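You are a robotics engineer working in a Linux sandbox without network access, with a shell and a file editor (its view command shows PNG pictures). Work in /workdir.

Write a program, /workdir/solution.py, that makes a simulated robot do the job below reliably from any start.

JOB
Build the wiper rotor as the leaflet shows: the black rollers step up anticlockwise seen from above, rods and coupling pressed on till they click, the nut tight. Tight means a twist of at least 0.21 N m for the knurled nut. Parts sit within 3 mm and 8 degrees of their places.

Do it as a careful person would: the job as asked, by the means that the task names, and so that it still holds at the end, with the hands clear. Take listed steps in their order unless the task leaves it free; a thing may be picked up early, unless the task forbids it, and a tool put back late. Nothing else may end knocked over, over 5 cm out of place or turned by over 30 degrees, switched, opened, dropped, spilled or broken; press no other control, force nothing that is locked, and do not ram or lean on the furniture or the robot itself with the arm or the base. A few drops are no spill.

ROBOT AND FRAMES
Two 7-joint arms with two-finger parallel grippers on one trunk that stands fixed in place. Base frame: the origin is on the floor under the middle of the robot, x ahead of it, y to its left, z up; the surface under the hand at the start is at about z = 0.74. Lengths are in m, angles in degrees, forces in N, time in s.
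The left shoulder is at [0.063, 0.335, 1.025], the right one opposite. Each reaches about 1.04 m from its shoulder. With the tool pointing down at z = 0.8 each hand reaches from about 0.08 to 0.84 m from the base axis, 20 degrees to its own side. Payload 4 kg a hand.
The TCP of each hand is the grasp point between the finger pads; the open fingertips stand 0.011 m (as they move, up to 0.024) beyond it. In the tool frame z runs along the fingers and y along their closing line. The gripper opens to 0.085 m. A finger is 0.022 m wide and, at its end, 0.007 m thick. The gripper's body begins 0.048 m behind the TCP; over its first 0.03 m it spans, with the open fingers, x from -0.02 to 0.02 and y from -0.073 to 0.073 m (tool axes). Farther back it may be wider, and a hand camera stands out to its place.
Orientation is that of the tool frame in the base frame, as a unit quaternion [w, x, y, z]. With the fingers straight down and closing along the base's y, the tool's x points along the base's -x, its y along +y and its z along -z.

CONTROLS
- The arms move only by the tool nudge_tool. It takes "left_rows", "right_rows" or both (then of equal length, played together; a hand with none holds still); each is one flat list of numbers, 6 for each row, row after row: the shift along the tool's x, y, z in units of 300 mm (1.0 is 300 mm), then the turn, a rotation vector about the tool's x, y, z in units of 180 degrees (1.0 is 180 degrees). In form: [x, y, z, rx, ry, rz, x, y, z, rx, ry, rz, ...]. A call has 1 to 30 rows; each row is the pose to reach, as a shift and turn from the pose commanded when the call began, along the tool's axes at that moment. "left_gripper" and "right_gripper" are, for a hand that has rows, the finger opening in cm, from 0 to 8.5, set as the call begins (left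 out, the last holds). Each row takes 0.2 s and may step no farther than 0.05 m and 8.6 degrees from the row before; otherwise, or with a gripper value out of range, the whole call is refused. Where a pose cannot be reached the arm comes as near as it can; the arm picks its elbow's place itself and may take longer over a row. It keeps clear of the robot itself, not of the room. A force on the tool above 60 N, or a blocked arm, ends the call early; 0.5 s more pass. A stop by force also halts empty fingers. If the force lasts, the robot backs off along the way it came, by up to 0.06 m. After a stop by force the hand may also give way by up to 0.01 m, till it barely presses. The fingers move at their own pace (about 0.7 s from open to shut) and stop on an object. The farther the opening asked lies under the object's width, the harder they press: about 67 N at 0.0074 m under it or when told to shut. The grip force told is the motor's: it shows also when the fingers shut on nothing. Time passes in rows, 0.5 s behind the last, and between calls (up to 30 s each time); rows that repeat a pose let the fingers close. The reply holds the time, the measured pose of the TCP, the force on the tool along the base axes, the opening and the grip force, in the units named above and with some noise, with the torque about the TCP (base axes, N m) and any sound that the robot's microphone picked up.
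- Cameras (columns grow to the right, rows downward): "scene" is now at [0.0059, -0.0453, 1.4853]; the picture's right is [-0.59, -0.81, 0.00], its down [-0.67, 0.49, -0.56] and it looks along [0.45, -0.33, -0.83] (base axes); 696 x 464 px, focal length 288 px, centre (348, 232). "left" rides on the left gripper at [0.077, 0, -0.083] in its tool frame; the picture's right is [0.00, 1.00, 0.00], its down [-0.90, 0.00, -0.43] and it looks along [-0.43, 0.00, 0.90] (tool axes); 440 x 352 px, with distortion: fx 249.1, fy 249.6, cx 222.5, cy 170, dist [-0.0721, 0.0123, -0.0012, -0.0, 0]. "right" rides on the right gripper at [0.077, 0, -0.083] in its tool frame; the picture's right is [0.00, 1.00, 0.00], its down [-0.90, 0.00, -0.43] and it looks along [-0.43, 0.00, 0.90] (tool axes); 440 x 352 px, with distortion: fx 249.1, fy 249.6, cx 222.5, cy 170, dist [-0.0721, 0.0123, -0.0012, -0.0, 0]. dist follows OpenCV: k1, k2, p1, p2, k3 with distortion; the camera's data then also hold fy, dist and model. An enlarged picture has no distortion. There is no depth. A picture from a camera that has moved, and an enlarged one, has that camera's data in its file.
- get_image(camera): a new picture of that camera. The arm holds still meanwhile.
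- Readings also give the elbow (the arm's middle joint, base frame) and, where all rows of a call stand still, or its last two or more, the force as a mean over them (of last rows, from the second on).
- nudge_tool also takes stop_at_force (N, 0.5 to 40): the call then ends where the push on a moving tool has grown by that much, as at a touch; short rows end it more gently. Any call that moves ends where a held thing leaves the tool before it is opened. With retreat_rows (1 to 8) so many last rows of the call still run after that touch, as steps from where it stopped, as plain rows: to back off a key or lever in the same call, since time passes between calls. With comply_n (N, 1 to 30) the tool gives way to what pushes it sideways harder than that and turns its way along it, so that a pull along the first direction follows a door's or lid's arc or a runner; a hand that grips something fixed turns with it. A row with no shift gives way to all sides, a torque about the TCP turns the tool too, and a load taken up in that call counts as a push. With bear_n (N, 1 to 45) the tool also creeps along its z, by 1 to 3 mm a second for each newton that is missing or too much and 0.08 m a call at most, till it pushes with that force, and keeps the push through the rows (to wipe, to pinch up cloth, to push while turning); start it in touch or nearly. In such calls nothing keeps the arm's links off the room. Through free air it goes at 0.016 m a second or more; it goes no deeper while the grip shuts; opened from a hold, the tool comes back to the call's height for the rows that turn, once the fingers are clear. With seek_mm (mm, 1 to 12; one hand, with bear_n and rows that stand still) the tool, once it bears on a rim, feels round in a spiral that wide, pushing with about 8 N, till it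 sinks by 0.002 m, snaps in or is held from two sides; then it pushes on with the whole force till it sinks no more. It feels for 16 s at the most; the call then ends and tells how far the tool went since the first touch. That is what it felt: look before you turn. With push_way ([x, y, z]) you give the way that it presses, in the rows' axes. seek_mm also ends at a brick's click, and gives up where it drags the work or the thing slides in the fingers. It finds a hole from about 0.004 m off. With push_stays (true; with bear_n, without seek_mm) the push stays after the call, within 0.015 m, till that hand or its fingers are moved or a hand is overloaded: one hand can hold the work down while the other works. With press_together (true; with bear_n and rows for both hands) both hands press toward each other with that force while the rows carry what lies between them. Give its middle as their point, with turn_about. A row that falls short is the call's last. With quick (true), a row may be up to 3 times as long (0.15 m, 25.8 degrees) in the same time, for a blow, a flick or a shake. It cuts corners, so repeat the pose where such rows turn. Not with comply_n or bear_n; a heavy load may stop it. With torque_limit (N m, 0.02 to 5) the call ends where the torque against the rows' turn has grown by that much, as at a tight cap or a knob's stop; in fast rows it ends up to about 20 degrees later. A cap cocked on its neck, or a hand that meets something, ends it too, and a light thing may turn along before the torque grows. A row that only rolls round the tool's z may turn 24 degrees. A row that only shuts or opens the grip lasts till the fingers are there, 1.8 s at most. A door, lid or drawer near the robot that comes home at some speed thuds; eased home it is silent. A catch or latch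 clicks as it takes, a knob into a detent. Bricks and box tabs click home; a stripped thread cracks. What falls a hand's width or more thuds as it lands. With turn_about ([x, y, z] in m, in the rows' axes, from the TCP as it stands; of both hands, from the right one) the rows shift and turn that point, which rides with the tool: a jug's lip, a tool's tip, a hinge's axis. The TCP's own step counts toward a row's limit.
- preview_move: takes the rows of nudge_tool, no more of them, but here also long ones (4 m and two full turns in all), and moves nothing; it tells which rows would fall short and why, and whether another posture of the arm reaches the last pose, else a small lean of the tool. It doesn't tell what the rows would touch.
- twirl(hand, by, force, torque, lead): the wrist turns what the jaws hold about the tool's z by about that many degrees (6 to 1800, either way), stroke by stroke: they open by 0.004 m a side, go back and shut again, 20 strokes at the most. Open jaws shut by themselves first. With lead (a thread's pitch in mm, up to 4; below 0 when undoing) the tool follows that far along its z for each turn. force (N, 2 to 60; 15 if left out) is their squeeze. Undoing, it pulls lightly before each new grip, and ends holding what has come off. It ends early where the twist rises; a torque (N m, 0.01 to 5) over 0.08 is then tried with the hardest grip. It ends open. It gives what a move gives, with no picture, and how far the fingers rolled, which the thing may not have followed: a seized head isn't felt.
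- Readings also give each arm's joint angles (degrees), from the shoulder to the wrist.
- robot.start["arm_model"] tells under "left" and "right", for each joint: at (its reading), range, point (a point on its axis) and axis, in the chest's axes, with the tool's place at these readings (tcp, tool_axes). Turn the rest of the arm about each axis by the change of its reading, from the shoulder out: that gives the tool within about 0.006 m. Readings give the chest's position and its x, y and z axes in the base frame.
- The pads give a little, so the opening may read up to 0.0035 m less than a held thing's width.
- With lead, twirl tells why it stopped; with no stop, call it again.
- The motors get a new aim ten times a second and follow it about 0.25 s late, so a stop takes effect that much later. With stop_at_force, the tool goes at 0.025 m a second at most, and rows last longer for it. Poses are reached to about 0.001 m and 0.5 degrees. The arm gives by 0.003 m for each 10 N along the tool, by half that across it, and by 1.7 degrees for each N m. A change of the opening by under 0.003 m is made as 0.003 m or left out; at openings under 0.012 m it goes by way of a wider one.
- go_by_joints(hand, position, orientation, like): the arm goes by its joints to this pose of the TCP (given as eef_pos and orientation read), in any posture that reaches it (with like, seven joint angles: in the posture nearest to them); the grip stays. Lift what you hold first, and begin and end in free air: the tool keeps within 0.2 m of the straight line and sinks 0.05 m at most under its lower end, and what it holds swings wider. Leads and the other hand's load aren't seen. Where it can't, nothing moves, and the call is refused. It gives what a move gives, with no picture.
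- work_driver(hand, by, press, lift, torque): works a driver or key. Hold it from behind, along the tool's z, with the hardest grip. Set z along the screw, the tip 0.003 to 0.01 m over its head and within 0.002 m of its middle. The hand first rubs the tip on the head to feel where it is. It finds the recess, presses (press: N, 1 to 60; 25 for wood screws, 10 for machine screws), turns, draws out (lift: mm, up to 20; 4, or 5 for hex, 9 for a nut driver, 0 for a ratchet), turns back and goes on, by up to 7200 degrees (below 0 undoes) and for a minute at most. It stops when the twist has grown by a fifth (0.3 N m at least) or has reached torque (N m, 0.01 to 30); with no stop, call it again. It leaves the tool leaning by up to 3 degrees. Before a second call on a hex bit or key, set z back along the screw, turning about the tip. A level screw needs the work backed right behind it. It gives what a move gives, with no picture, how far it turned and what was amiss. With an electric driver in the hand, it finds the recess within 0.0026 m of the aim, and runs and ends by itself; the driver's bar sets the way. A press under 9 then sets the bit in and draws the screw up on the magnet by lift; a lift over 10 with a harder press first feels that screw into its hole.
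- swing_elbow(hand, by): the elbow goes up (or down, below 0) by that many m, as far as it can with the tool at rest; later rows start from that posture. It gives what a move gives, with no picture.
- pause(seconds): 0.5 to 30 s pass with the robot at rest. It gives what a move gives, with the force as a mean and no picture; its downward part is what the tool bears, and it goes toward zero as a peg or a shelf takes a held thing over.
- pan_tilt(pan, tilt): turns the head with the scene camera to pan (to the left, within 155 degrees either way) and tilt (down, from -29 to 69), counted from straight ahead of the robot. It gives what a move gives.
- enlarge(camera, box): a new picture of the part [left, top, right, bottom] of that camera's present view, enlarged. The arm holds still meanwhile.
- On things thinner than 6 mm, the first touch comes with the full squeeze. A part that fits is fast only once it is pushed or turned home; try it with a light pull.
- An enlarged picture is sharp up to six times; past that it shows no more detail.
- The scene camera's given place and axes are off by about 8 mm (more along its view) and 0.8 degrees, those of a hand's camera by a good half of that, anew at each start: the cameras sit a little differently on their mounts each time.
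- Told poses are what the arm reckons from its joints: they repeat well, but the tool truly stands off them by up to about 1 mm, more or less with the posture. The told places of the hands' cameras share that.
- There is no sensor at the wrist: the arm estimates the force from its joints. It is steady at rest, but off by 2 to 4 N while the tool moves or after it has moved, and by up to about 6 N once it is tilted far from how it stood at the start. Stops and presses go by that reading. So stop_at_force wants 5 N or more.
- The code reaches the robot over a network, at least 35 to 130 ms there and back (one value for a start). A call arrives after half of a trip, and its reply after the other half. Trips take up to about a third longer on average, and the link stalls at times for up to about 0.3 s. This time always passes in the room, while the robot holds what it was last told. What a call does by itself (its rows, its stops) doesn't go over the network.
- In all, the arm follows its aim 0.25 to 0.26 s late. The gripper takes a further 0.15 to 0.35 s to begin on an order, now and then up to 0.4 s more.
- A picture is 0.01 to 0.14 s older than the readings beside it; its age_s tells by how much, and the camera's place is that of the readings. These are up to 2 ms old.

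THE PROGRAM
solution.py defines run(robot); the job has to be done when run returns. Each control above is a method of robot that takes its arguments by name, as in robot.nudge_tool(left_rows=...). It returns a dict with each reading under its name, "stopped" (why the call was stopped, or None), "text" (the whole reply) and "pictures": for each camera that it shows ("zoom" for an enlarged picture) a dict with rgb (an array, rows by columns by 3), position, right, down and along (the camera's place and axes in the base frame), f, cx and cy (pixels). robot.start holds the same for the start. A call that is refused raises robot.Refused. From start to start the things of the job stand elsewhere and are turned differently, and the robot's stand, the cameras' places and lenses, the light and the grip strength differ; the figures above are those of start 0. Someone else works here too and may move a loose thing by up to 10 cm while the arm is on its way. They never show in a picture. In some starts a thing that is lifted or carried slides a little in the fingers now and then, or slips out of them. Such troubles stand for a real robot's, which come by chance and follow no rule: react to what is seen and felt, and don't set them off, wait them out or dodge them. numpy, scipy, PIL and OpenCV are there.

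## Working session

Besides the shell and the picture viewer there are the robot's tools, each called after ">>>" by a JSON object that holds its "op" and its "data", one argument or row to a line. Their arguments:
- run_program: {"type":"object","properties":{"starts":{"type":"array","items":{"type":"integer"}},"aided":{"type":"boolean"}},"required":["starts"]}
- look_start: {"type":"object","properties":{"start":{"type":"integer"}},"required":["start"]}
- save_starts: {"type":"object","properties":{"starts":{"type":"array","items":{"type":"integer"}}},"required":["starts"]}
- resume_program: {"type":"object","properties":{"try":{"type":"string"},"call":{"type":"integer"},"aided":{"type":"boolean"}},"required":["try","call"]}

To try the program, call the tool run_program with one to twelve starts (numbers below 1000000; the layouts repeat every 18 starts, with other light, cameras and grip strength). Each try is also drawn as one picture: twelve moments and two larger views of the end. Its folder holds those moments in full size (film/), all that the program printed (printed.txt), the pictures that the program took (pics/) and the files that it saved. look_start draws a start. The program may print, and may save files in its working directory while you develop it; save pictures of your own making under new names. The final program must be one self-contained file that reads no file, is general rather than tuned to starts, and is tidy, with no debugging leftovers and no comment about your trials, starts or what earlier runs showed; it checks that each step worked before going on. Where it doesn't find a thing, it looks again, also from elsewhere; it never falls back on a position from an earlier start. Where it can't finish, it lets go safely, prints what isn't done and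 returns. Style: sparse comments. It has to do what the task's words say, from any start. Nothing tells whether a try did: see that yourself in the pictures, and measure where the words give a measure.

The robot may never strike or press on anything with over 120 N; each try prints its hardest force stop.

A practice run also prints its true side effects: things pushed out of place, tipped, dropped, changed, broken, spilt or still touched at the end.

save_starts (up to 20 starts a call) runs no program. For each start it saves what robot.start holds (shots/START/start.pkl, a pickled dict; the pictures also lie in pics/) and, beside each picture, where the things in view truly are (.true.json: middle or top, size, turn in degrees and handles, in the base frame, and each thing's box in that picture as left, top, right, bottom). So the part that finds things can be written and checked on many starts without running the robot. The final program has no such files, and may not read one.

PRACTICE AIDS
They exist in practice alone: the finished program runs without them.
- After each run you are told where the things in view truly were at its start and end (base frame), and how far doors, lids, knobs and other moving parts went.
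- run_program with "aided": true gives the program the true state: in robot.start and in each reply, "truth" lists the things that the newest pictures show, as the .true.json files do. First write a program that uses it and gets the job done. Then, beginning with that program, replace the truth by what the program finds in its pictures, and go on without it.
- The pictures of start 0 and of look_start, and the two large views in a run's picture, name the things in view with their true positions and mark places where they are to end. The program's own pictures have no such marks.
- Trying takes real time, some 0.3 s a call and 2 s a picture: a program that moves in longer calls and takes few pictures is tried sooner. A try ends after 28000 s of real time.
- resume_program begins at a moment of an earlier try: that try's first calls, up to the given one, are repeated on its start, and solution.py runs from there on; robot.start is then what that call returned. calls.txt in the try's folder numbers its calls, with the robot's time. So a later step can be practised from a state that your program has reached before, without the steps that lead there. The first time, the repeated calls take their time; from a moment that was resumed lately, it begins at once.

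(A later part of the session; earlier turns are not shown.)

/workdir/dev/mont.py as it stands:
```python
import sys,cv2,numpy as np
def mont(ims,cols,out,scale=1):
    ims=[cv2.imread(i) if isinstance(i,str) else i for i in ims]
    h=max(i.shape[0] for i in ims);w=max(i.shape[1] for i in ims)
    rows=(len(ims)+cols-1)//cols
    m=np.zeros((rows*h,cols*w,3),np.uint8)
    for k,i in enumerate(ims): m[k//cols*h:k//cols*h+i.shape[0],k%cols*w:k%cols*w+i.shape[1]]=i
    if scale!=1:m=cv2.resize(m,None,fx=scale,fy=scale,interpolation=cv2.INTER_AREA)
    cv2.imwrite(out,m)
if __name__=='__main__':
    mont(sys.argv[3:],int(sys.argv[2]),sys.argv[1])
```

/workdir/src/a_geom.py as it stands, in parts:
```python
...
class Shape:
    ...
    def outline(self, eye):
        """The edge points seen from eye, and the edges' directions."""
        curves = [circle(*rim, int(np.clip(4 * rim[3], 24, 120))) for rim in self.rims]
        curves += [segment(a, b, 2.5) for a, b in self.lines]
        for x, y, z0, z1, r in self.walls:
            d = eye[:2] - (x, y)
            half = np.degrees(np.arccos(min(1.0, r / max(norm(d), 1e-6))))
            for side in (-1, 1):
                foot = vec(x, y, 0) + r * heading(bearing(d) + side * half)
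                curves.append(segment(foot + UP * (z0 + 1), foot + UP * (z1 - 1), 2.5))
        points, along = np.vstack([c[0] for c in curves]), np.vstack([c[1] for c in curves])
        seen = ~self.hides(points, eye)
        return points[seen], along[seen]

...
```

```bash
cd /workdir; sed -n 1,340p src/f_job.py
```

```text
# ---------------------------------------------------------------- the job

HOVER = 22.0
TIGHT = 0.21
TRIM_SPREAD = vec(3, 3, 5, 0.5, 0.5, 0.5)
SCANS = [[(320, -170), (470, -170), (620, -170)],
         [(600, 30), (450, 30), (300, 30), (300, -330), (450, -330), (600, -330)]]


class Seat:
    """A place on the rotor: where the part's foot ends, and the height at which it first engages."""

    def __init__(self, name, kind, foot, entry):
        self.name, self.kind, self.foot, self.entry = name, kind, foot, entry
        self.rise = entry - foot[2]


def seats():
    """All the seats, in the leaflet's order; the sockets are counted anticlockwise."""
    rod_top = ROD_FOOT + ROD.height
    out = [Seat(f'guide rod {name}', ROD, s + ROD_FOOT * UP, SOCKET_TOP) for name, s in zip('ABC', SOCKETS)]
    out += [Seat(f'thrust ring on rod {name}', RING, s + SOCKET_TOP * UP, rod_top) for name, s in zip('ABC', SOCKETS)]
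    stacks = [SOCKET_TOP + RING.height] * 3
    for layer in range(3):
        for k, (name, s) in enumerate(zip('ABC', SOCKETS)):
            kind = BLACK if k == layer else WHITE
            out.append(Seat(f'{kind.label} in layer {layer + 1} of rod {name}', kind, s + stacks[k] * UP, rod_top))
            stacks[k] += kind.height
    height = SHOULDER
    for kind in (SPIDER, DISH, NUT):
        out.append(Seat(kind.label, kind, height * UP, SHAFT_TOP))
        height += kind.height
    return out + [Seat(COUPLING.label, COUPLING, COUPLING_FOOT * UP, SHAFT_TOP)]


class Strokes:
    """Turns the nut clockwise in strokes; between them the fingers go back open."""

    def __init__(self, job, seat):
        self.job, self.hand, self.seat = job, job.hand, seat
        self.tilt, self.first, self.length = job.plan_strokes(seat)
        self.foot, self.turned = job.rotor(seat.foot), 0.0

    def pose(self, push=0.0):
        height = max(0.0, RUN_DOWN - self.job.wound) * THREAD_PITCH / 360
        return grasp_pose(NUT, self.foot + (height - push) * UP, self.first - self.turned, self.tilt)

    def follow(self, rows, **options):
        if self.hand.play(rows, onward=True, **options):
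            raise Trouble('a stroke on the nut was cut short')

    def release(self):
        for _ in range(2):
            if self.hand.opening < NUT.width + 6:
                self.follow([self.pose()] * 3, grip=NUT.width + 10)

    def take(self):
        self.release()
        self.foot, self.turned = self.job.rotor(self.seat.foot), 0.0
        self.follow(eased(sweep(self.hand.aim, self.pose())))
        self.hand.grip(0)
        if abs(self.hand.opening - NUT.width) > 4:
            self.hand.grip(NUT.width + 10)
            raise Trouble('the fingers did not close on the nut')

    def turn(self, by, push):
        """Turns on, aiming push mm too low so as to bear down; returns the twist that is felt."""
        if not 0 < self.turned <= self.length - by + 0.1:
            self.take()
        rows, count = [], int(np.ceil(by / 8))
        for _ in range(count):
            self.turned += by / count
            self.job.wound += by / count
            rows.append(self.pose(push))
        self.follow(rows)
        return self.hand.torque[2]


class Job:
    def __init__(self, robot):
        self.robot = robot
        self.hand, self.spare = Hand(robot, 'right'), Hand(robot, 'left')
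        self.rotor = self.rack = self.leaflet = None
        self.held = None      # its pose is in the tool's frame
        self.parts, self.fitted = [], []
        self.slot = None      # where the last rod stood in the rack
        self.wound = 0.0      # how far the nut has been turned

    # -- what is where

    def built(self, without=None):
        return sum((seat.kind.shape.at(*seat.foot) for seat in self.fitted if seat is not without), DISC + BOSSES + SHAFT)

    def screens(self, without=None):
        out = [(self.built(without), self.rotor)] if self.rotor else []
        out += [(RACK, self.rack)] if self.rack else []
        return out + ([(self.held.kind.shape, self.hand.tool * self.held.pose)] if self.held else [])

    def cloud(self, without=None):
        out = [np.zeros((0, 3))] + [part.points for part in self.parts if part is not without]
        if self.rotor:
            out.append(self.rotor(self.built().tops()))
        if self.rack:
            out += [self.rack(RACK.tops()), self.rack(LOGGER), self.leaflet(LEAFLET)]
        return np.vstack(out)

    def wall(self):
        return self.rack.p[1] + WALL if self.rack else -480.0

    def boxes(self, opening=0):
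        boxes = gripper_boxes(max(opening, self.hand.opening))
        if self.held:
            points = self.held.pose(self.held.kind.hull)
            boxes = np.concatenate([boxes, [(points.min(0), points.max(0))]])
        return boxes

    def left_over(self, kind):
        return kind.count - sum(seat.kind is kind for seat in self.fitted) - bool(self.held and self.held.kind is kind)

    # -- getting about

    def above_shaft(self, tool):
        least = BENCH + SHAFT_TOP + 14 + extent(tool.R, gripper_boxes(self.hand.opening))[2]
        return tool.shifted(UP * max(0.0, least - tool.p[2]))

    def travel(self, goal, grip=None, high=False):
        """Up, over everything and down; if high, the whole way lies above the shaft, wherever the rotor may be now."""
        hand = self.hand
        room = self.boxes(grip or 0), self.cloud(), self.wall(), self.above_shaft(goal).p[2] if high else 0
        first, *poses = route(hand.tool, goal, *room)
        stopped = None
        if norm(first.p - hand.tool.p) > 3 or abs((grip or hand.opening) - hand.opening) > 3:
            stopped = hand.go(first, 0.8, grip=grip)
        while poses and not stopped:
            last = longest_leg(hand, poses, *room)
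            try:
                stopped = hand.jump(poses[last])
            except self.robot.Refused:
                stopped = hand.play(eased([hand.tool] + poses[:last + 1], 0.8))
            del poses[:last + 1]
        if not stopped and (norm(goal.p - hand.tool.p) > 6 or norm(turn_of(goal.R.T @ hand.tool.R)) > 2):
            stopped = hand.go(goal, 0.8)
        if stopped:
            raise Trouble('the move was cut short')
        if norm(hand.tool.p - goal.p) > 8:
            raise Trouble('the hand fell short of its goal')

    def carry(self, goal):
        """Keeps the held part low over the mat until it is near the rotor."""
        away = (self.hand.tool.p - self.rotor.p) * (1, 1, 0)
        height = 50 + extent(goal.R, self.boxes())[2]
        low = Pose(self.rotor.p + away * min(1, 215 / norm(away)) + height * UP, goal.R)
        cost, short = self.crowding(low, self.boxes(), self.cloud(), 0)
        if cost < np.inf and not short and self.hand.tool.p[2] < low.p[2] + 20:
            self.travel(low)
        self.travel(goal, high=True)

    def lift(self, height):
        self.hand.go(within_reach(self.hand.tool.shifted(height * UP)), 0.5)

    def crowding(self, tool, boxes, cloud, rise, spare=3):
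        """The cost of a tool pose that is reached from rise above, and how far short of it the hand has to stop."""
        cost = strain(tool, spare) + strain(tool.shifted(rise * UP), spare)
        if cost == np.inf or tool.p[1] - extent(tool.R, boxes)[1] < self.wall() + spare - 3:
            return np.inf, 0.0
        short, roomy = (max(0.0, lowest(tool, boxes, cloud, margin) - tool.p[2]) for margin in (3, 9))
        return cost + short / 25 + min(roomy - short, 25) / 10, short

    def viewpoint(self, target, distance, roll, tilt):
        """A tool pose above the shaft's height from which the camera looks at target, or None."""
        R = tool_axes(outward(target) + roll, tilt)
        tool = within_reach(self.above_shaft(Pose(target - distance * R @ MOUNT.R[:, 2] - R @ MOUNT.p, R)))
        cost, short = self.crowding(tool, self.boxes(), self.cloud(), 0)
        return tool if cost < 7 and not short else None

    # -- looking round

    def survey(self, spots):
        views = []
        for x, y in spots:
            self.travel(within_reach(Pose((x, y, BENCH + 380), tool_axes(180, -8))), None if self.held else 85)
            views += [self.hand.snap(box) for box in ([0, 0, 250, 200], [190, 0, 440, 200])]
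        return views

    def find_rotor(self, views):
        support, pose = max((sight_rotor(view, self.built()) for view in views), key=lambda f: f[0])
        if support > 0.5:
            self.rotor = upright(pose.p, self.rotor.yaw + wrap(pose.yaw - self.rotor.yaw, 120)) if self.rotor else pose
        return support > 0.5

    def find_rack(self, views):
        score, pose = max((sight_rack(view) for view in views), key=lambda f: f[0])
        if score > 0.55:
            self.rack, self.leaflet = pose, sight_leaflet(views, pose)
        return score > 0.55

    def measure_rotor(self, play, turns, least=0.5):
        """The rotor's pose as seen from where the hand is, or None; play is how far the camera may be off."""
        built, screens = self.built(), self.screens()[1:]
        view = self.hand.look(self.rotor(DISC.tops()), 8 + 3 * play)
        for yaws in turns:
            poses = [self.rotor * upright((0, 0, 0), yaw) for yaw in yaws]
            pose = view.search(built, poses, level_grid(5 + 2 * play, 0.8), 0.8, screens)
            pose = fit([view], built, pose, (3, 3, play, 0, 0, 2), screens=screens)
            if view.support(built, pose, screens) > least and view.support(marks(built), pose, screens) > 0.4:
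                return view, pose
        return None

    def see_rotor(self, play=1.0):
        sighting = self.measure_rotor(play, ([0], range(-30, 31, 2)))
        if sighting:
            return sighting
        if not self.find_rotor([self.hand.snap([0, 0, *FRAME])]) and not any(self.find_rotor(self.survey(s)) for s in SCANS):
            raise GiveUp('the rotor cannot be found')
        raise Trouble('the rotor is not where it was')

    def take_stock(self, views):
        """Lists the loose parts that stand on the mat; returns whether all were seen."""
        kinds = [kind for kind in LOOSE if self.left_over(kind)]
        sightings = [(part, view) for view in views for part in sight_parts(view, kinds) if self.on_mat(part.pose.p)]
        parts = distinct(sightings, self.screens())
        self.parts = [part for part in self.parts if part.kind is ROD]
        for kind in kinds:
            self.parts += sorted((p for p in parts if p.kind is kind), key=lambda p: -p.merit)[:self.left_over(kind)]
        return all(self.standing(kind) == self.left_over(kind) for kind in kinds)

    def on_mat(self, p):
        return self.leaflet.local(p)[:2].min() < 0

    def standing(self, kind):
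        return sum(part.kind is kind and part.merit > 0.57 for part in self.parts)

    def look_round(self):
        views = []
        for spots in SCANS:
            views += self.survey(spots)
            self.find_rotor(views)
            if self.take_stock(views):
                break
        return views

    def calibrate(self):
        """Finds how the camera sits on its mount from pictures of the rotor's disc."""
        sightings = []
        for roll, tilt in ((-100, -20), (-50, 8), (0, -28), (50, 8), (100, -20), (20, -10), (-30, -15), (-70, 0), (-130, 0)):
            goal = self.viewpoint(self.rotor.p + 12 * UP, 320, roll, tilt)
            if goal and len(sightings) < 5:
                self.travel(goal, high=True)
                sightings.append(self.see_rotor(6))
        if len(sightings) < 2:
            raise GiveUp('the rotor is out of reach')
        views, poses = zip(*sightings)

        def misfit(x):
            gaps = [view.told.varied(x[:6])(view.eye.local(pose.p)) - x[6:] for view, pose in zip(views, poses)]
            return np.r_[2 * np.ravel(gaps), x[:6] / TRIM_SPREAD, x[8] - BENCH]

        x = least_squares(misfit, np.r_[np.zeros(6), self.rotor.p]).x
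        rotor, trim = fit(views, self.built(), upright(x[6:], poses[0].yaw), (5, 5, 1, 0, 0, 3),
                          trim=x[:6], trim_spread=TRIM_SPREAD)
        if min(view.support(self.built(), rotor) for view in views) < 0.6:
            self.rotor = poses[-1]
            raise Trouble('the pictures of the rotor do not agree')
        self.rotor, self.hand.trim = rotor, trim

    def prepare(self):
        self.spare.go(Pose((400, 400, BENCH + 380), tool_axes(30)))
        home = Pose((430, -170, BENCH + 380), tool_axes(190, -8))
        try:
            self.hand.jump(home)
        except self.robot.Refused:
            self.travel(home, high=True)
        views = []
        for spots in SCANS:
            views += self.survey(spots)
            if self.find_rotor(views) and self.find_rack(views):
                break
        else:
            raise GiveUp('the rotor or the rod rack cannot be found')
        self.parts = [Part(ROD, upright(self.rack(slot))) for slot in RACK_SLOTS]
        first = self.rotor
        self.insist('calibrating the camera', self.calibrate)
        for view in views:
            view.eye = view.told.varied(self.hand.trim)
        self.find_rack(views)
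        self.parts = [Part(ROD, upright(self.rack(slot))) for slot in RACK_SLOTS]
        if norm(self.rotor.p - first.p) > 20 or not self.take_stock(views):
            self.look_round()

    # -- choosing grips

    def seated(self, seat, yaw, grip, rise=0.0):
        return self.rotor * upright(seat.foot + rise * UP, yaw) * grip.inverse()

    def placing(self, grip, seat, cloud, spare=3):
        """For a part held at grip: the cost of the best way onto its seat, its yaw there and how far it slides."""
        kind = seat.kind
        boxes, built = gripper_boxes(kind.width + 10), self.built()
        rise = seat.rise + HOVER
        heights = (seat.rise + 2, rise + kind.height / 2, rise + kind.height, kind.height + 2)
        watched = np.vstack([circle(*(seat.foot + z * UP), 9, 4)[0] for z in heights])
        options = [(np.inf, 0, 0.0)]
        for yaw in range(0, 360, 120 if kind is SPIDER else 10 if spare else 5):
            tool = self.seated(seat, yaw, grip)
            cost, short = self.crowding(tool, boxes, cloud, rise, spare)
            if cost < np.inf and short <= kind.slide * (1 if spare else 1.1):
                eye = self.rotor.local(tool(MOUNT.p)) + rise * UP
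                cost += 10 * built.hides(watched, eye).mean()
                if kind is ROD:
                    cost += 0.6 * (1 - np.cos(np.radians(bearing(eye - seat.foot) - bearing(seat.foot))))
                options.append((cost, yaw, short))
        return min(options)

    def plan_strokes(self, seat):
        """The tilt, first yaw and length of the strokes that turn the nut."""
        foot, boxes, cloud = self.rotor(seat.foot), gripper_boxes(NUT.width + 10), self.cloud()
        yaws, options = outward(foot) + np.arange(150, -151, -10), [(np.inf, 0, 0, 0)]
        for tilt in TILTS[:9]:
            costs = [self.crowding(grasp_pose(NUT, foot, yaw, tilt), boxes, cloud, 35) for yaw in yaws]
            costs = [np.inf if short else cost for cost, short in costs]
            options += [(max(costs[i:i + n + 1]) + abs(tilt) / 6 + 36 / n, tilt, yaws[i], 10 * n)
                        for n in (4, 6, 8, 10, 12) for i in range(len(yaws) - n)]
        if min(options)[0] == np.inf:
            raise GiveUp('there is no room to turn the nut')
        return min(options)[1:]

    def choose_grasp(self, part, seat, finely=False):
        """The cost, yaw and tilt of the grip that best suits both the part's place and its seat."""
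        kind, cloud, built = part.kind, self.cloud(without=part), self.built()
        boxes, top = open_boxes(kind), self.rotor.local(part.pose.p + kind.height * UP)[None]
        best = (np.inf, 0, 0)
        for tilt in sorted(range(-39, 37, 3), key=abs) if finely else TILTS:
            onward = None
            for yaw in range(0, 360, 4 if finely else 10) if abs(tilt) / 12 < best[0] else ():
                tool = grasp_pose(kind, part.pose.p, yaw, tilt)
                cost, short = self.crowding(tool, boxes, cloud, 55)
                cost += abs(tilt) / 12 + 0.1 * (tilt > 0)
                if short > 0 or cost >= best[0]:
                    continue
```

```bash
cd /workdir; sed -n 341,661p src/f_job.py; cat dev/t8.py; cat dev/build.sh dev/debug.py dev/full.py
```

```text
                cost += 3 * built.hides(top, self.rotor.local(tool(MOUNT.p) + 45 * UP))[0]
                if onward is None or kind is SPIDER:
                    onward = self.placing(tool.inverse() * part.pose, seat, cloud)[0]
                best = min(best, (cost + onward, yaw, tilt))
        return best if finely or best[0] < np.inf else self.choose_grasp(part, seat, True)

    def choose_turn(self, part, seat):
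        """For a fallen part, the grip that lets it be turned a quarter; failing that, one to lay it elsewhere."""
        kind, cloud, options = part.kind, self.cloud(without=part), [(np.inf, None, None)]
        for way in [part] if kind.keyed else [part, part.reversed()]:
            for yaw in bearing(way.pose.R[:, 2]) + vec(0, 180) if part.rest == 90 else range(0, 360, 20):
                for tilt in LEANS:
                    tool = fallen_grasp(way, yaw, tilt)
                    cost, short = self.crowding(tool, open_boxes(kind), cloud, 55)
                    if cost == np.inf or short:
                        continue
                    grip = tool.inverse() * way.pose
                    if kind is ROD:
                        onward = self.placing(grip, seat, cloud)[0] if tilt < -40 and grip.R[0, 2] < 0 else np.inf
                    else:
                        onward = min([c for c, _ in landings(kind, grip, part.rest - 90)], default=np.inf)
                    options.append((cost + abs(tilt) / 15 + min(onward, 50), tool, way.pose))
        return min(options, key=lambda option: option[0])

    def choose_landing(self, rest):
        """The tool pose that leaves the held part on a free spot in that rest, handy for the next grip; or None."""
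        kind, grip, cloud = self.held.kind, self.held.pose, self.cloud()
        boxes, spots = open_boxes(kind), self.rack(SPOTS)
        room = distance(spots, cloud) - kind.width / 2
        costs = np.linalg.norm(spots - self.hand.tool.p, axis=1) / 200 + np.maximum(0, 60 - room) / 20
        best = (np.inf, None)
        for first, landing in landings(kind, grip, rest)[:3]:
            for i in np.argsort(costs):
                for yaw in range(0, 360, 20) if room[i] > 20 and first + costs[i] < best[0] else ():
                    tool = upright(spots[i], yaw) * landing
                    part = Part(kind, tool * grip)
                    cost, short = self.crowding(tool, boxes, cloud, 55)
                    cost += first + costs[i]
                    if short or cost >= best[0] or distance(part.points, cloud).min() < 20:
                        continue
                    if rest:
                        way = bearing(part.pose.R[:, 2])
                        grips = [(way, -55)] + [(way + 180, 30)] * (kind is not ROD)
                        onward = [self.crowding(fallen_grasp(part, *g), boxes, cloud, 55) for g in grips]
                        cost += min([c for c, short in onward if not short], default=20)
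                    best = min(best, (cost, tool), key=lambda option: option[0])
        return best[1]

    # -- picking

    def fetch(self, seat):
        for looked in (False, True):
            parts = sorted((p for p in self.parts if p.kind is seat.kind), key=lambda p: norm(p.pose.p - self.rotor.p))
            for part in parts:
                cost, yaw, tilt = self.choose_grasp(part, seat)
                if cost < np.inf:
                    return self.pick(part, yaw, tilt)
            if not looked:
                self.look_round()
        raise Trouble(f'no {seat.kind.label} is to be had')

    def pick(self, part, yaw, tilt):
        hand, kind, shape = self.hand, part.kind, part.kind.shape
        depth = kind.height - kind.pinch
        self.travel(grasp_pose(kind, part.pose.p, yaw, tilt).shifted(UP * (depth + 25)), grip=kind.width + GAP)
        screens, tops = self.screens(), part.pose(shape.tops())
        view = hand.look(np.vstack([tops, tops - min(60, kind.height) * UP]), 16)
        pose = upright(part.pose.p, part.pose.yaw if kind is SPIDER else yaw)
        pose = fit([view], shape, view.search(shape, [pose], level_grid(10, 0.7), 0.7, screens), (2, 2, 0.7, 0, 0, 4), screens=screens)
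        if view.support(shape, pose, screens) < (0.5 if has_colour(view, kind, pose) else 0.8):
            self.parts.remove(part)
            self.look_round()
            raise Trouble(f'the {kind.label} is not where it was')
        part.pose = pose
        if kind is ROD:
            self.slot = pose.p
        tool = grasp_pose(kind, pose.p, yaw, tilt)
        hand.go(tool.shifted(UP * (depth + 5)))
        self.take(part, tool)

    def take(self, part, tool):
        """Comes down to the tool pose, closes on the part and lifts it."""
        hand, kind = self.hand, part.kind
        hand.go(tool, stop_at_force=9)
        if hand.tool.p[2] < tool.p[2] + 2.5:
            hand.grip(0)
        if not kind.width - 4.5 < hand.opening < kind.width + 2.5:
            hand.grip(kind.width + GAP)
            self.lift(50)
            self.look_round()
            raise Trouble(f'the fingers did not get hold of the {kind.label}')
        self.parts.remove(part)
        grip = hand.tool.inverse() * part.pose
        self.held = Part(kind, grip.shifted((0, -grip.p[1], 0)), merit=part.rest == 0)
        self.lift(45 if kind is ROD else 25)
        self.confirm_hold()

    def put_down(self, rests=(0, 90)):
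        """Stands the held part on a free spot if the grip allows, or else lays it there."""
        hand, kind = self.hand, self.held.kind
        for rest in rests:
            tool = self.choose_landing(rest)
            if tool:
                break
        else:
            raise GiveUp(f'there is no place for the {kind.label}')
        self.travel(tool.shifted(25 * UP))
        hand.go(tool, stop_at_force=6)
        self.confirm_hold()
        left = Part(kind, hand.tool * self.held.pose)
        yaw = bearing(left.pose.R[:, 2]) if rest else left.pose.yaw
        hand.let_go(kind.width + GAP)
        self.held = None
        self.parts.append(Part(kind, kind.at_rest(vec(*left.middle[:2], BENCH), yaw, rest)))
        self.lift(50)

    def confirm_hold(self):
        if self.hand.opening < self.held.kind.width - 5:
            raise Trouble(f'the {self.held.kind.label} has left the fingers')

    def see_held(self, widely=False):
        """Measures how the part sits in the fingers; returns how well the picture bears that out."""
        kind, shape = self.held.kind, self.held.kind.shape
        view = self.hand.look((self.hand.tool * self.held.pose)(kind.hull), 22 if widely else 12)
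        last = view.tool * self.held.pose
        spread = (2, 2, 2, 3, 3, 4) if kind is SPIDER else (2, 0.5, 2, 0.5, 3, 0)
        pose = fit([view], shape, last, spread)
        if widely:
            pivot, needed = view.tool((0, 0, 12)), view.support(shape, pose) + 0.05
            turned = [Pose(pivot, turn(a * view.tool.R[:, 1])) * last.shifted(-pivot) for a in np.arange(-24, 25, 1.5)]
            for across in (0, -4, 4):
                shifts = grid(last.R[:, 2], view.tool.R[:, 1], 24, 1, 0.5) + across * view.tool.R[:, 0]
                other = fit([view], shape, view.search(shape, turned, shifts, 0.7), spread)
                if view.support(shape, other) > needed:
                    pose, needed = other, view.support(shape, other) + 0.05
        support = view.support(shape, pose)
        if support > (0.45 if widely else 0.72):
            self.held.pose = view.tool.inverse() * pose
        return support

    def inspect(self):
        """Measures the held part beside the rotor, with the mat behind it."""
        tool = self.hand.tool
        asides = [within_reach(tool.shifted(120 * heading(bearing(tool.R[:, 1]) + a))) for a in (0, 180, -40, 220)]
        for aside in sorted(asides, key=lambda t: round(self.crowding(t, self.boxes(), self.cloud(), 0)[0] / 3, 0))[:2]:
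            self.travel(aside, high=True)
            if self.see_held(widely=True) > 0.45:
                return
        raise Trouble(f'the {self.held.kind.label} cannot be made out in the fingers')

    # -- fitting

    def gap(self, seat):
        """How far the held part's foot is above its seat."""
        return self.rotor.local(self.hand.tool(self.held.pose.p))[2] - seat.foot[2]

    def line_up(self, seat):
        """Brings the held part to just above where it engages; returns its yaw on the rotor and how far it will slide."""
        inspected = False
        for _ in range(5):
            cost, yaw, short = self.placing(self.held.pose, seat, self.cloud(), spare=0)
            if cost == np.inf:
                raise Trouble(f'the {seat.kind.label} cannot be fitted with this grip')
            planned = self.seated(seat, yaw, self.held.pose, seat.rise + HOVER)
            self.carry(within_reach(self.above_shaft(planned)))
            self.rotor = self.see_rotor()[1]
            if not inspected and (self.held.merit < 1 or self.see_held() <= 0.72):
                self.inspect()
                inspected = True
                continue
            change = planned.inverse() * self.seated(seat, yaw, self.held.pose, seat.rise + HOVER)
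            if norm(change.p) < 5 and norm(turn_of(change.R)) < 3:
                goal = self.seated(seat, yaw, self.held.pose, seat.rise + 4)
                self.hand.play(eased([self.hand.tool, goal.shifted(12 * UP), goal], 0.5))
                self.confirm_hold()
                return yaw, short
        raise Trouble(f'the {seat.kind.label} keeps shifting in the fingers')

    def insert(self, seat):
        """Lowers the held part onto the rotor; rods and coupling are pressed till they click."""
        hand, kind = self.hand, seat.kind
        yaw, short = self.line_up(seat)
        hand.heard, self.held.merit = '', 0
        goal = self.seated(seat, yaw, self.held.pose, short or -4)
        engaged = max(short + 3, {ROD: 8, SPIDER: 7, NUT: 14, COUPLING: 11}.get(kind, seat.rise - 12))
        for _ in range(2):
            if self.gap(seat) > engaged:
                hand.go(goal, stop_at_force=7)
        if self.gap(seat) > engaged:
            hand.bear(8, seek_mm=4)
        self.confirm_hold()
        if self.gap(seat) > engaged or kind is ROD and not self.press_home():
            hand.bear(2, rows=6)
            self.lift(seat.rise + HOVER + 10 - self.gap(seat))
            raise Trouble(f'the {kind.label} did not go home')
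        hand.let_go(kind.width + 10)
        self.held = None
        self.fitted.append(seat)

    def press_home(self):
        """Presses harder and harder; returns whether it clicked."""
        for force in (14, 21, 28, 36, 45):
            if not self.clicked():
                self.hand.bear(force)
        return self.clicked()

    def clicked(self):
        return 'snap' in self.hand.heard or 'click' in self.hand.heard

    def press_coupling(self, seat):
        """Presses on the coupling's top with the shut fingertips, which cannot slip as the pads may."""
        hand = self.hand
        self.withdraw()
        hand.grip(0)
        corner = vec(11 * np.clip(-10 * hand.tool.R[2, 0], -1, 1), 0, tip_reach(0))
        touch = Pose(self.rotor(seat.foot + COUPLING.height * UP) - hand.tool.R @ corner, hand.tool.R)
        hand.go(touch.shifted(20 * UP))
        hand.go(touch, stop_at_force=7)
        clicked = self.press_home()
        hand.bear(2, rows=6)
        self.lift(30)
        hand.grip(COUPLING.width + 20)
        if not clicked:
            raise Trouble('the coupling did not click')

    def rotor_spin(self):
        """How far the rotor has been turned clockwise since it was last measured."""
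        before, sighting = self.rotor, self.measure_rotor(1.0, [range(-30, 5, 2)], 0.62)
        if sighting:
            self.rotor = sighting[1]
        return wrap(before.yaw - self.rotor.yaw)

    def tighten(self, seat):
        """Turns the nut till it takes the rotor, pressed onto the mat, along or the pads slip on it."""
        self.withdraw()
        strokes = Strokes(self, seat)
        self.travel(strokes.pose(-35), grip=NUT.width + 10)
        self.rotor, self.hand.aim = self.see_rotor()[1], self.hand.tool
        idle, twists, dragging, twist = [], [], [], 0.0
        while self.wound + strokes.length < RUN_DOWN - 250:
            idle.append(strokes.turn(strokes.length, 2))
            if self.rotor_spin() > 20:
                break
        while twist < 1.2 * TIGHT and self.wound < RUN_DOWN + 1500 and len(dragging) < 8:
            twists.append(strokes.turn(10, min(6 + 1.5 * len(dragging), 12)) - np.median(idle or [0]))
            if self.rotor_spin() > 3:
                dragging.append(twists[-1])
            twist = max(np.mean(dragging[-3:]) if len(dragging) > 1 else 0, np.mean(twists[-6:]) if len(twists) > 5 else 0)
        strokes.release()
        strokes.follow(eased([self.hand.aim, strokes.pose(-12)]))
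        if twist < TIGHT:
            raise GiveUp('the nut does not come tight')
        print(f'The nut took a twist of about {twist:.2f} N m.')

    def withdraw(self):
        fingers = gripper_boxes(self.hand.opening)[7:11]
        fingers[:, 0, 1] = fingers[:, 0, 1].min()
        self.lift(max(25.0, lowest(self.hand.tool, fingers, self.cloud(), 8) - self.hand.tool.p[2]))

    def check(self, seat):
        """Looks for the part on its seat, from several sides if need be."""
        kind, screens = seat.kind, self.screens(without=seat)
        shape = kind.shape if kind in (ROD, COUPLING) else Shape(kind.shape.rims[:2], cores=kind.shape.walls + kind.shape.cores)
        pose = self.rotor * upright(seat.foot)
        tops = pose(circle(0, 0, kind.height + 1, kind.width / 2, 12)[0])
        places = [self.hand.tool] + [self.viewpoint(tops.mean(0), 230, roll, -5) for roll in (0, -50, -100, 50, 100, -140)]
        seen = [p for p in places if p and self.built(seat).hides(self.rotor.local(tops), self.rotor.local(p(MOUNT.p))).mean() < 0.45]
        for place in seen[:3]:
            if place is not places[0]:
                self.travel(place, high=True)
            view = self.hand.look(tops, 16)
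            found = fit([view], shape, pose, (0.7, 0.7, 3, 0, 0, 0), screens=screens)
            if view.support(shape, found, screens) > 0.55 and abs(found.p[2] - pose.p[2]) < 6 and has_colour(view, kind, found):
                return
        self.fitted.remove(seat)
        self.look_round()
        if self.standing(kind) == self.left_over(kind):
            raise Trouble(f'the {kind.label} is not on its seat')
        print(f'{seat.name}: it went on, but cannot be made out')
        self.fitted.append(seat)

    def fit_part(self, seat):
        if seat not in self.fitted:
            if not self.held:
                self.fetch(seat)
            self.insert(seat)
        if seat.kind is NUT:
            self.tighten(seat)
        if seat.kind is COUPLING:
            self.press_coupling(seat)
        self.withdraw()
        self.check(seat)

    # -- the whole job

    def insist(self, name, step, *arguments):
        for _ in range(7):
            try:
                return step(*arguments)
            except (Trouble, self.robot.Refused) as trouble:
                print(f'{name}: {trouble}')
            if self.held and self.hand.opening < self.held.kind.width - 5:
                self.parts += [Part(ROD, upright(self.slot))] * (self.held.kind is ROD)
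                self.held = None
                self.look_round()
        raise GiveUp(f'{name} keeps failing')

    def build(self):
        self.prepare()
        for seat in seats():
            self.insist(seat.name, self.fit_part, seat)
        self.travel(within_reach(self.hand.tool.shifted(80 * UP)), grip=85)


def run(robot):
    job = Job(robot)
    try:
        job.build()
        print('The rotor is built.')
    except (GiveUp, Trouble, robot.Refused) as reason:
        print(f'Stopped: {reason}. Not done:', ', '.join(seat.name for seat in seats()[len(job.fitted):]))
exec(open('/workdir/dev/load.py').read())
import re
K={k.label:k for k in LOOSE+[ROD]}
for s in [2,12,11]:
    d=f'runs/019_start{s}';V=pickle.load(open(d+'/views.pkl','rb'));L=open(d+'/log.txt').read();S=pickle.load(open(d+'/state.pkl','rb'))
    a,b=map(int,re.search(r'survey (\d+) (\d+)',L).groups());P={n:Pose(p,R) for n,p,R in S[-3:]}
    views=[View(v[1],v[2]) for v in V[a:b]]
    for v in views: v.boxes=np.delete(gripper_boxes(85),range(1,7),0)
    scr=[(DISC+BOSSES+SHAFT,P['rotor']),(RACK,P['rack'])];t=time.time()
    st=distinct([(p,v) for v in views for p in sight_parts(v,LOOSE) if P['leaflet'].local(p.pose.p)[:2].min()<0],scr)
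    print(s,'standing',' '.join('%s(%d,%d,%.2f)'%(p.kind.label[:5],*p.middle[:2],p.merit) for p in st if p.merit<.9),round(time.time()-t));t=time.time()
    scr+=[p.screen for p in st if p.merit>.75]
    f=[(p,v) for v in views for k in K.values() for p in sight_fallen(v,k,scr) if P['leaflet'].local(p.middle)[:2].min()<0]
    print(' fallen',' '.join('%s%d(%d,%d,%d,%.2f)'%(p.kind.label[:5],p.rest,*p.middle[:2],bearing(p.pose.R[:,2]),p.merit) for p in distinct(f,scr)),round(time.time()-t), 'rack',P['rack'].p[:2].round())
#!/bin/bash
cd /workdir; cat src/*.py "$@" > solution.py; python -c "import ast;ast.parse(open('solution.py').read())"

import pickle,time,sys,traceback
np.set_printoptions(precision=1,suppress=True,linewidth=200)
LOGF=open('log.txt','w'); NPIC=[0]; VIEWS=[]; JOINTS=[]
def log(*a): LOGF.write(' '.join(map(str,a))+'\n');LOGF.flush()
def vdict(v): return dict(rgb=v.rgb,position=v.told.p/1000,right=v.told.R[:,0],down=v.told.R[:,1],along=v.told.R[:,2],f=v.f,cx=v.centre[0]+.5,cy=v.centre[1]+.5)
def overlay(v,items,name,text=''):
    im=np.ascontiguousarray(v.rgb[...,::-1])
    for shape,pose,scr in items:
        X,_=v.outline(shape,pose,scr)
        for u in v.pixel(pose(X)): cv2.circle(im,tuple(np.round(u*16).astype(int)),8,(0,0,255),-1,cv2.LINE_AA,4)
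    cv2.putText(im,f'{NPIC[0]} {name} {text}',(4,14),0,.45,(0,255,255),1,cv2.LINE_AA)
    cv2.imwrite(f'o{NPIC[0]:03d}.jpg',im,[1,92]);NPIC[0]+=1
_fit=fit
def fit(views,shape,pose,spread,**k):
    out=_fit(views,shape,pose,spread,**k)
    who=sys._getframe(1).f_code.co_name
    if who not in('best_yaw','sight_rack','<listcomp>','calibrate') and 'trim' not in k:
        v=views[0];sup=v.support(shape,out,k.get('screens',()));d=(k.get('prior') or pose).inverse()*out
        log(f'  [{NPIC[0]}] fit {who}',out.p,'y %.1f'%out.yaw,'d',d.p,turn_of(d.R),'sup %.2f'%sup,*(['%.2f'%v.support(Shape([r],cores=shape.walls+shape.cores),out) for r in shape.rims[:4]] if who=='see_held' else []))
        overlay(v,[(shape,out,k.get('screens',()))],who,'%.2f'%sup)
    return out
_read=Hand.read; NCALL=[0]
def _r(self,reply):
    s=_read(self,reply)
    snd=[l for l in reply['text'].split('\n') if 'sound' in l.lower() or l.startswith('heard')]
    log(f"{sys._getframe(1).f_code.co_name}<{sys._getframe(2).f_code.co_name}<{sys._getframe(3).f_code.co_name} t={reply['clock']:.1f}",self.tool.p,'F',self.force,'w %.1f g %.0f'%(self.opening,reply[self.side+'_grasp_force']),(s or '')[15:75],*snd,*([self.joints.round().astype(int)] if sys._getframe(1).f_code.co_name=='jump' else []))
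    if self.side=='right': JOINTS.append(np.r_[self.tool.p,self.tool.R.ravel(),self.joints,1000*vec(*reply['right_elbow'])])
    return s
Hand.read=_r
_snap=Hand.snap
def _s(self,box):
    v=_snap(self,box);VIEWS.append((NPIC[0],vdict(v),self.trim,self.opening));return v
Hand.snap=_s
def dump(): np.save('joints.npy',np.array(JOINTS));pickle.dump(VIEWS,open('views.pkl','wb'))
_print=print
def print(*a): _print(*a);log('PRINT',*a)
_insist=Job.insist
def _i(self,name,*a):
    log('==',name,'cpu %.0f'%time.process_time());return _insist(self,name,*a)
Job.insist=_i
_cg=Job.choose_grasp
def _c(self,part,seat,*a):
    r=_cg(self,part,seat,*a);log('  grasp',part.pose.p,np.array(r));return r
Job.choose_grasp=_c
_lu=Job.line_up
def _l(self,seat):
    r=_lu(self,seat);log('  lined',np.array(r),'foot',self.rotor.local(self.hand.tool(self.held.pose.p))-seat.foot,'grip',self.held.pose.p);return r
Job.line_up=_l
_gap=Job.gap
def _g(self,seat):
    r=_gap(self,seat);log('  gap %.1f'%r);return r
Job.gap=_g
_rf=Job.rotor_spin
def _f(self):
    r=_rf(self);log('  spin %.1f'%r,'wound %.0f'%self.wound,'tq %.2f'%self.hand.torque[2],'F',self.hand.force,'rotor',self.rotor.p,'yaw %.1f'%self.rotor.yaw,'z %.1f'%self.hand.tool.p[2]);return r
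Job.rotor_spin=_f
_sk=Job.plan_strokes
def _k(self,seat):
    r=_sk(self,seat);log('  stroke',r);return r
Job.plan_strokes=_k
_ts=Job.take_stock
def _s2(self,views):
    r=_ts(self,views);log('  stock',r,'trim',self.hand.trim,' '.join('%s(%d,%d,%.1f)'%(p.kind.label[:5],*p.pose.p[:2],p.merit) for p in self.parts));return r
Job.take_stock=_s2
_run=run
def run(robot):
    try: _run(robot)
    except Exception: print(traceback.format_exc()[-600:])
    dump()
```

```bash
cd /workdir; cp -r src src_019; sed -i 's/segment(foot + UP \* (z0 + 1), foot + UP \* (z1 - 1), 2.5)/segment(foot + UP * (z0 + 0.9), foot + UP * (z1 - 0.9), 2.5)/' src/a_geom.py; cat dev/load.py; time python dev/t8.py; for s in 2 12 11; do grep -E "laid|close|survey" runs/019_start$s/log.txt | grep -v '<' | cut -c1-150; done
```

```text
import glob,pickle,json,sys,time
for _f in sorted(glob.glob('/workdir/src/*.py')): exec(open(_f).read())
sys.path.insert(0,'/workdir/dev')
from mont import mont
np.set_printoptions(precision=2,suppress=True,linewidth=200)
def truth(s):
    th={}
    for c in ['scene','left','right']:
        for t in json.load(open(f'/workdir/shots/{s%18}/pics/000_{c}.true.json'))['things']: th[(t['name'],tuple(t['centre']))]=t
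    return list(th.values())
def draw(v,items,k=1):
    im=cv2.resize(v.rgb[...,::-1],None,fx=k,fy=k,interpolation=cv2.INTER_CUBIC)
    for shape,pose in items:
        X,_=v.outline(shape,pose)
        for u in (v.pixel(pose(X))+.5)*k-.5:
            cv2.circle(im,tuple(np.round(u*16).astype(int)),10,(0,0,255),-1,cv2.LINE_AA,4)
    return im
2 standing coupl(579,-394,0.88) coupl(516,-311,0.75) black(453,103,0.47) 7
 fallen distr90(585,-287,31,0.75) distr90(482,-226,99,0.71) distr90(618,-341,30,0.63) distr90(713,-281,1,0.55) thrus90(395,-14,119,1.00) white90(484,11,119,1.00) black90(454,102,141,1.00) guide90(604,-316,119,0.94) guide90(769,-343,154,0.75) guide90(706,-255,89,0.66) black90(424,247,20,0.82) guide90(232,-229,89,0.55) guide90(473,-492,0,0.54) knurl90(287,229,3,0.86) guide90(232,-377,89,0.69) black90(227,-120,0,0.52) guide90(608,104,159,0.75) guide90(232,-59,90,0.47) guide90(613,-493,0,0.46) 34 rack [ 676. -246.]
12 standing coupl(550,-497,0.87) black(428,-330,0.80) black(424,-350,0.52) 7
 fallen distr90(506,-24,30,0.74) distr90(332,187,6,0.69) distr90(673,-456,-1,0.66) distr90(436,-123,10,0.58) distr180(509,-486,98,0.54) distr90(728,-311,1,0.52) white90(517,-443,61,1.00) guide90(432,-81,100,1.00) guide90(782,-376,150,0.84) black90(425,-347,77,0.89) coupl90(268,59,90,0.92) guide90(434,-594,0,0.66) coupl90(511,59,89,0.73) guide90(431,355,99,0.65) coupl90(349,59,89,0.87) guide90(234,-225,89,0.57) guide90(490,7,119,0.56) knurl90(422,51,89,0.56) knurl90(367,51,89,0.72) knurl90(665,50,90,0.55) knurl90(594,51,89,0.55) knurl90(403,51,89,0.63) knurl90(292,51,89,0.86) knurl90(325,51,89,0.51) knurl90(549,-520,89,0.48) guide90(345,280,86,0.48) guide90(340,400,100,0.47) black90(496,282,22,0.47) guide90(391,320,91,0.47) black90(487,338,-9,0.46) guide90(563,-595,173,0.45) black90(479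,109,18,0.45) 41 rack [ 677. -343.]
11 standing black(464,-136,0.58) black(661,251,0.55) black(391,84,0.43) black(552,402,0.42) 8
 fallen distr90(332,69,60,0.85) distr90(549,-100,8,0.74) distr90(560,-162,10,0.87) distr90(371,-225,80,0.76) white90(374,105,140,1.00) black90(660,253,6,0.92) black90(463,-134,120,1.00) black90(372,247,0,1.00) guide90(740,-277,163,0.74) guide90(551,-135,100,1.00) guide90(297,92,151,0.69) thrus90(234,275,17,0.66) guide90(778,-495,0,0.64) guide90(624,-496,0,0.52) black90(557,398,0,0.51) guide90(515,-496,0,0.47) 35 rack [ 624. -244.]
laid [607.  104.7 745. ] 160.15510540849567
laid [486.6  14.5 753. ] 119.41677367041305
laid [456.2 104.9 753. ] -39.80246651648583
laid [ 575.3 -405.3  757. ] 79.52953204599433
laid [ 515.1 -314.9  756. ] 99.6070661385506
laid [397.  -15.3 751. ] 120.24345008544145
laid [ 486.5 -224.5  767. ] 100.04233394786867
laid [ 605.8 -315.6  745. ] 120.14712760227071
survey 19 31
close guide rod 31
close guide rod 32
close white roller 33
close white roller 34
close black roller 35
close black roller 36
close coupling 37
close coupling 38
close knurled nut 39
close knurled nut 40
close thrust ring 41
close thrust ring 42
close distributor dish 43
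close distributor dish 44
close guide rod 45
close guide rod 46
laid [488.2   7.8 745. ] 120.10813661913735
laid [ 516.6 -442.7  753. ] 59.98683118028791
laid [ 426.4 -352.1  753. ] 80.19417944847494
laid [ 546.3 -503.2  757. ] 79.77700319996814
laid [ 606.7 -293.6  756. ] 79.93534003927856
laid [ 516.5 -472.2  767. ] 60.0091698541672
laid [428.2 -83.2 745. ] 99.76790630175056
survey 55 67
close guide rod 67
close guide rod 68
close distributor dish 69
close distributor dish 70
close guide rod 71
close guide rod 72
laid [ 552.6 -135.2  745. ] 99.36538919562632
laid [373.5 105.7 753. ] 139.6910098348162
laid [ 463.2 -134.7  753. ] 119.48112029193426
laid [552.7 105.6 751. ] 159.77199248889056
laid [ 373.4 -224.7  767. ] 80.02938328047243
survey 25 37
close guide rod 37
close guide rod 38
close white roller 39
close white roller 40
close black roller 41
close black roller 42
close thrust ring 43
close thrust ring 44
close distributor dish 45
close distributor dish 46
real	2m13.685s
user	2m12.699s
sys	0m1.093s
```

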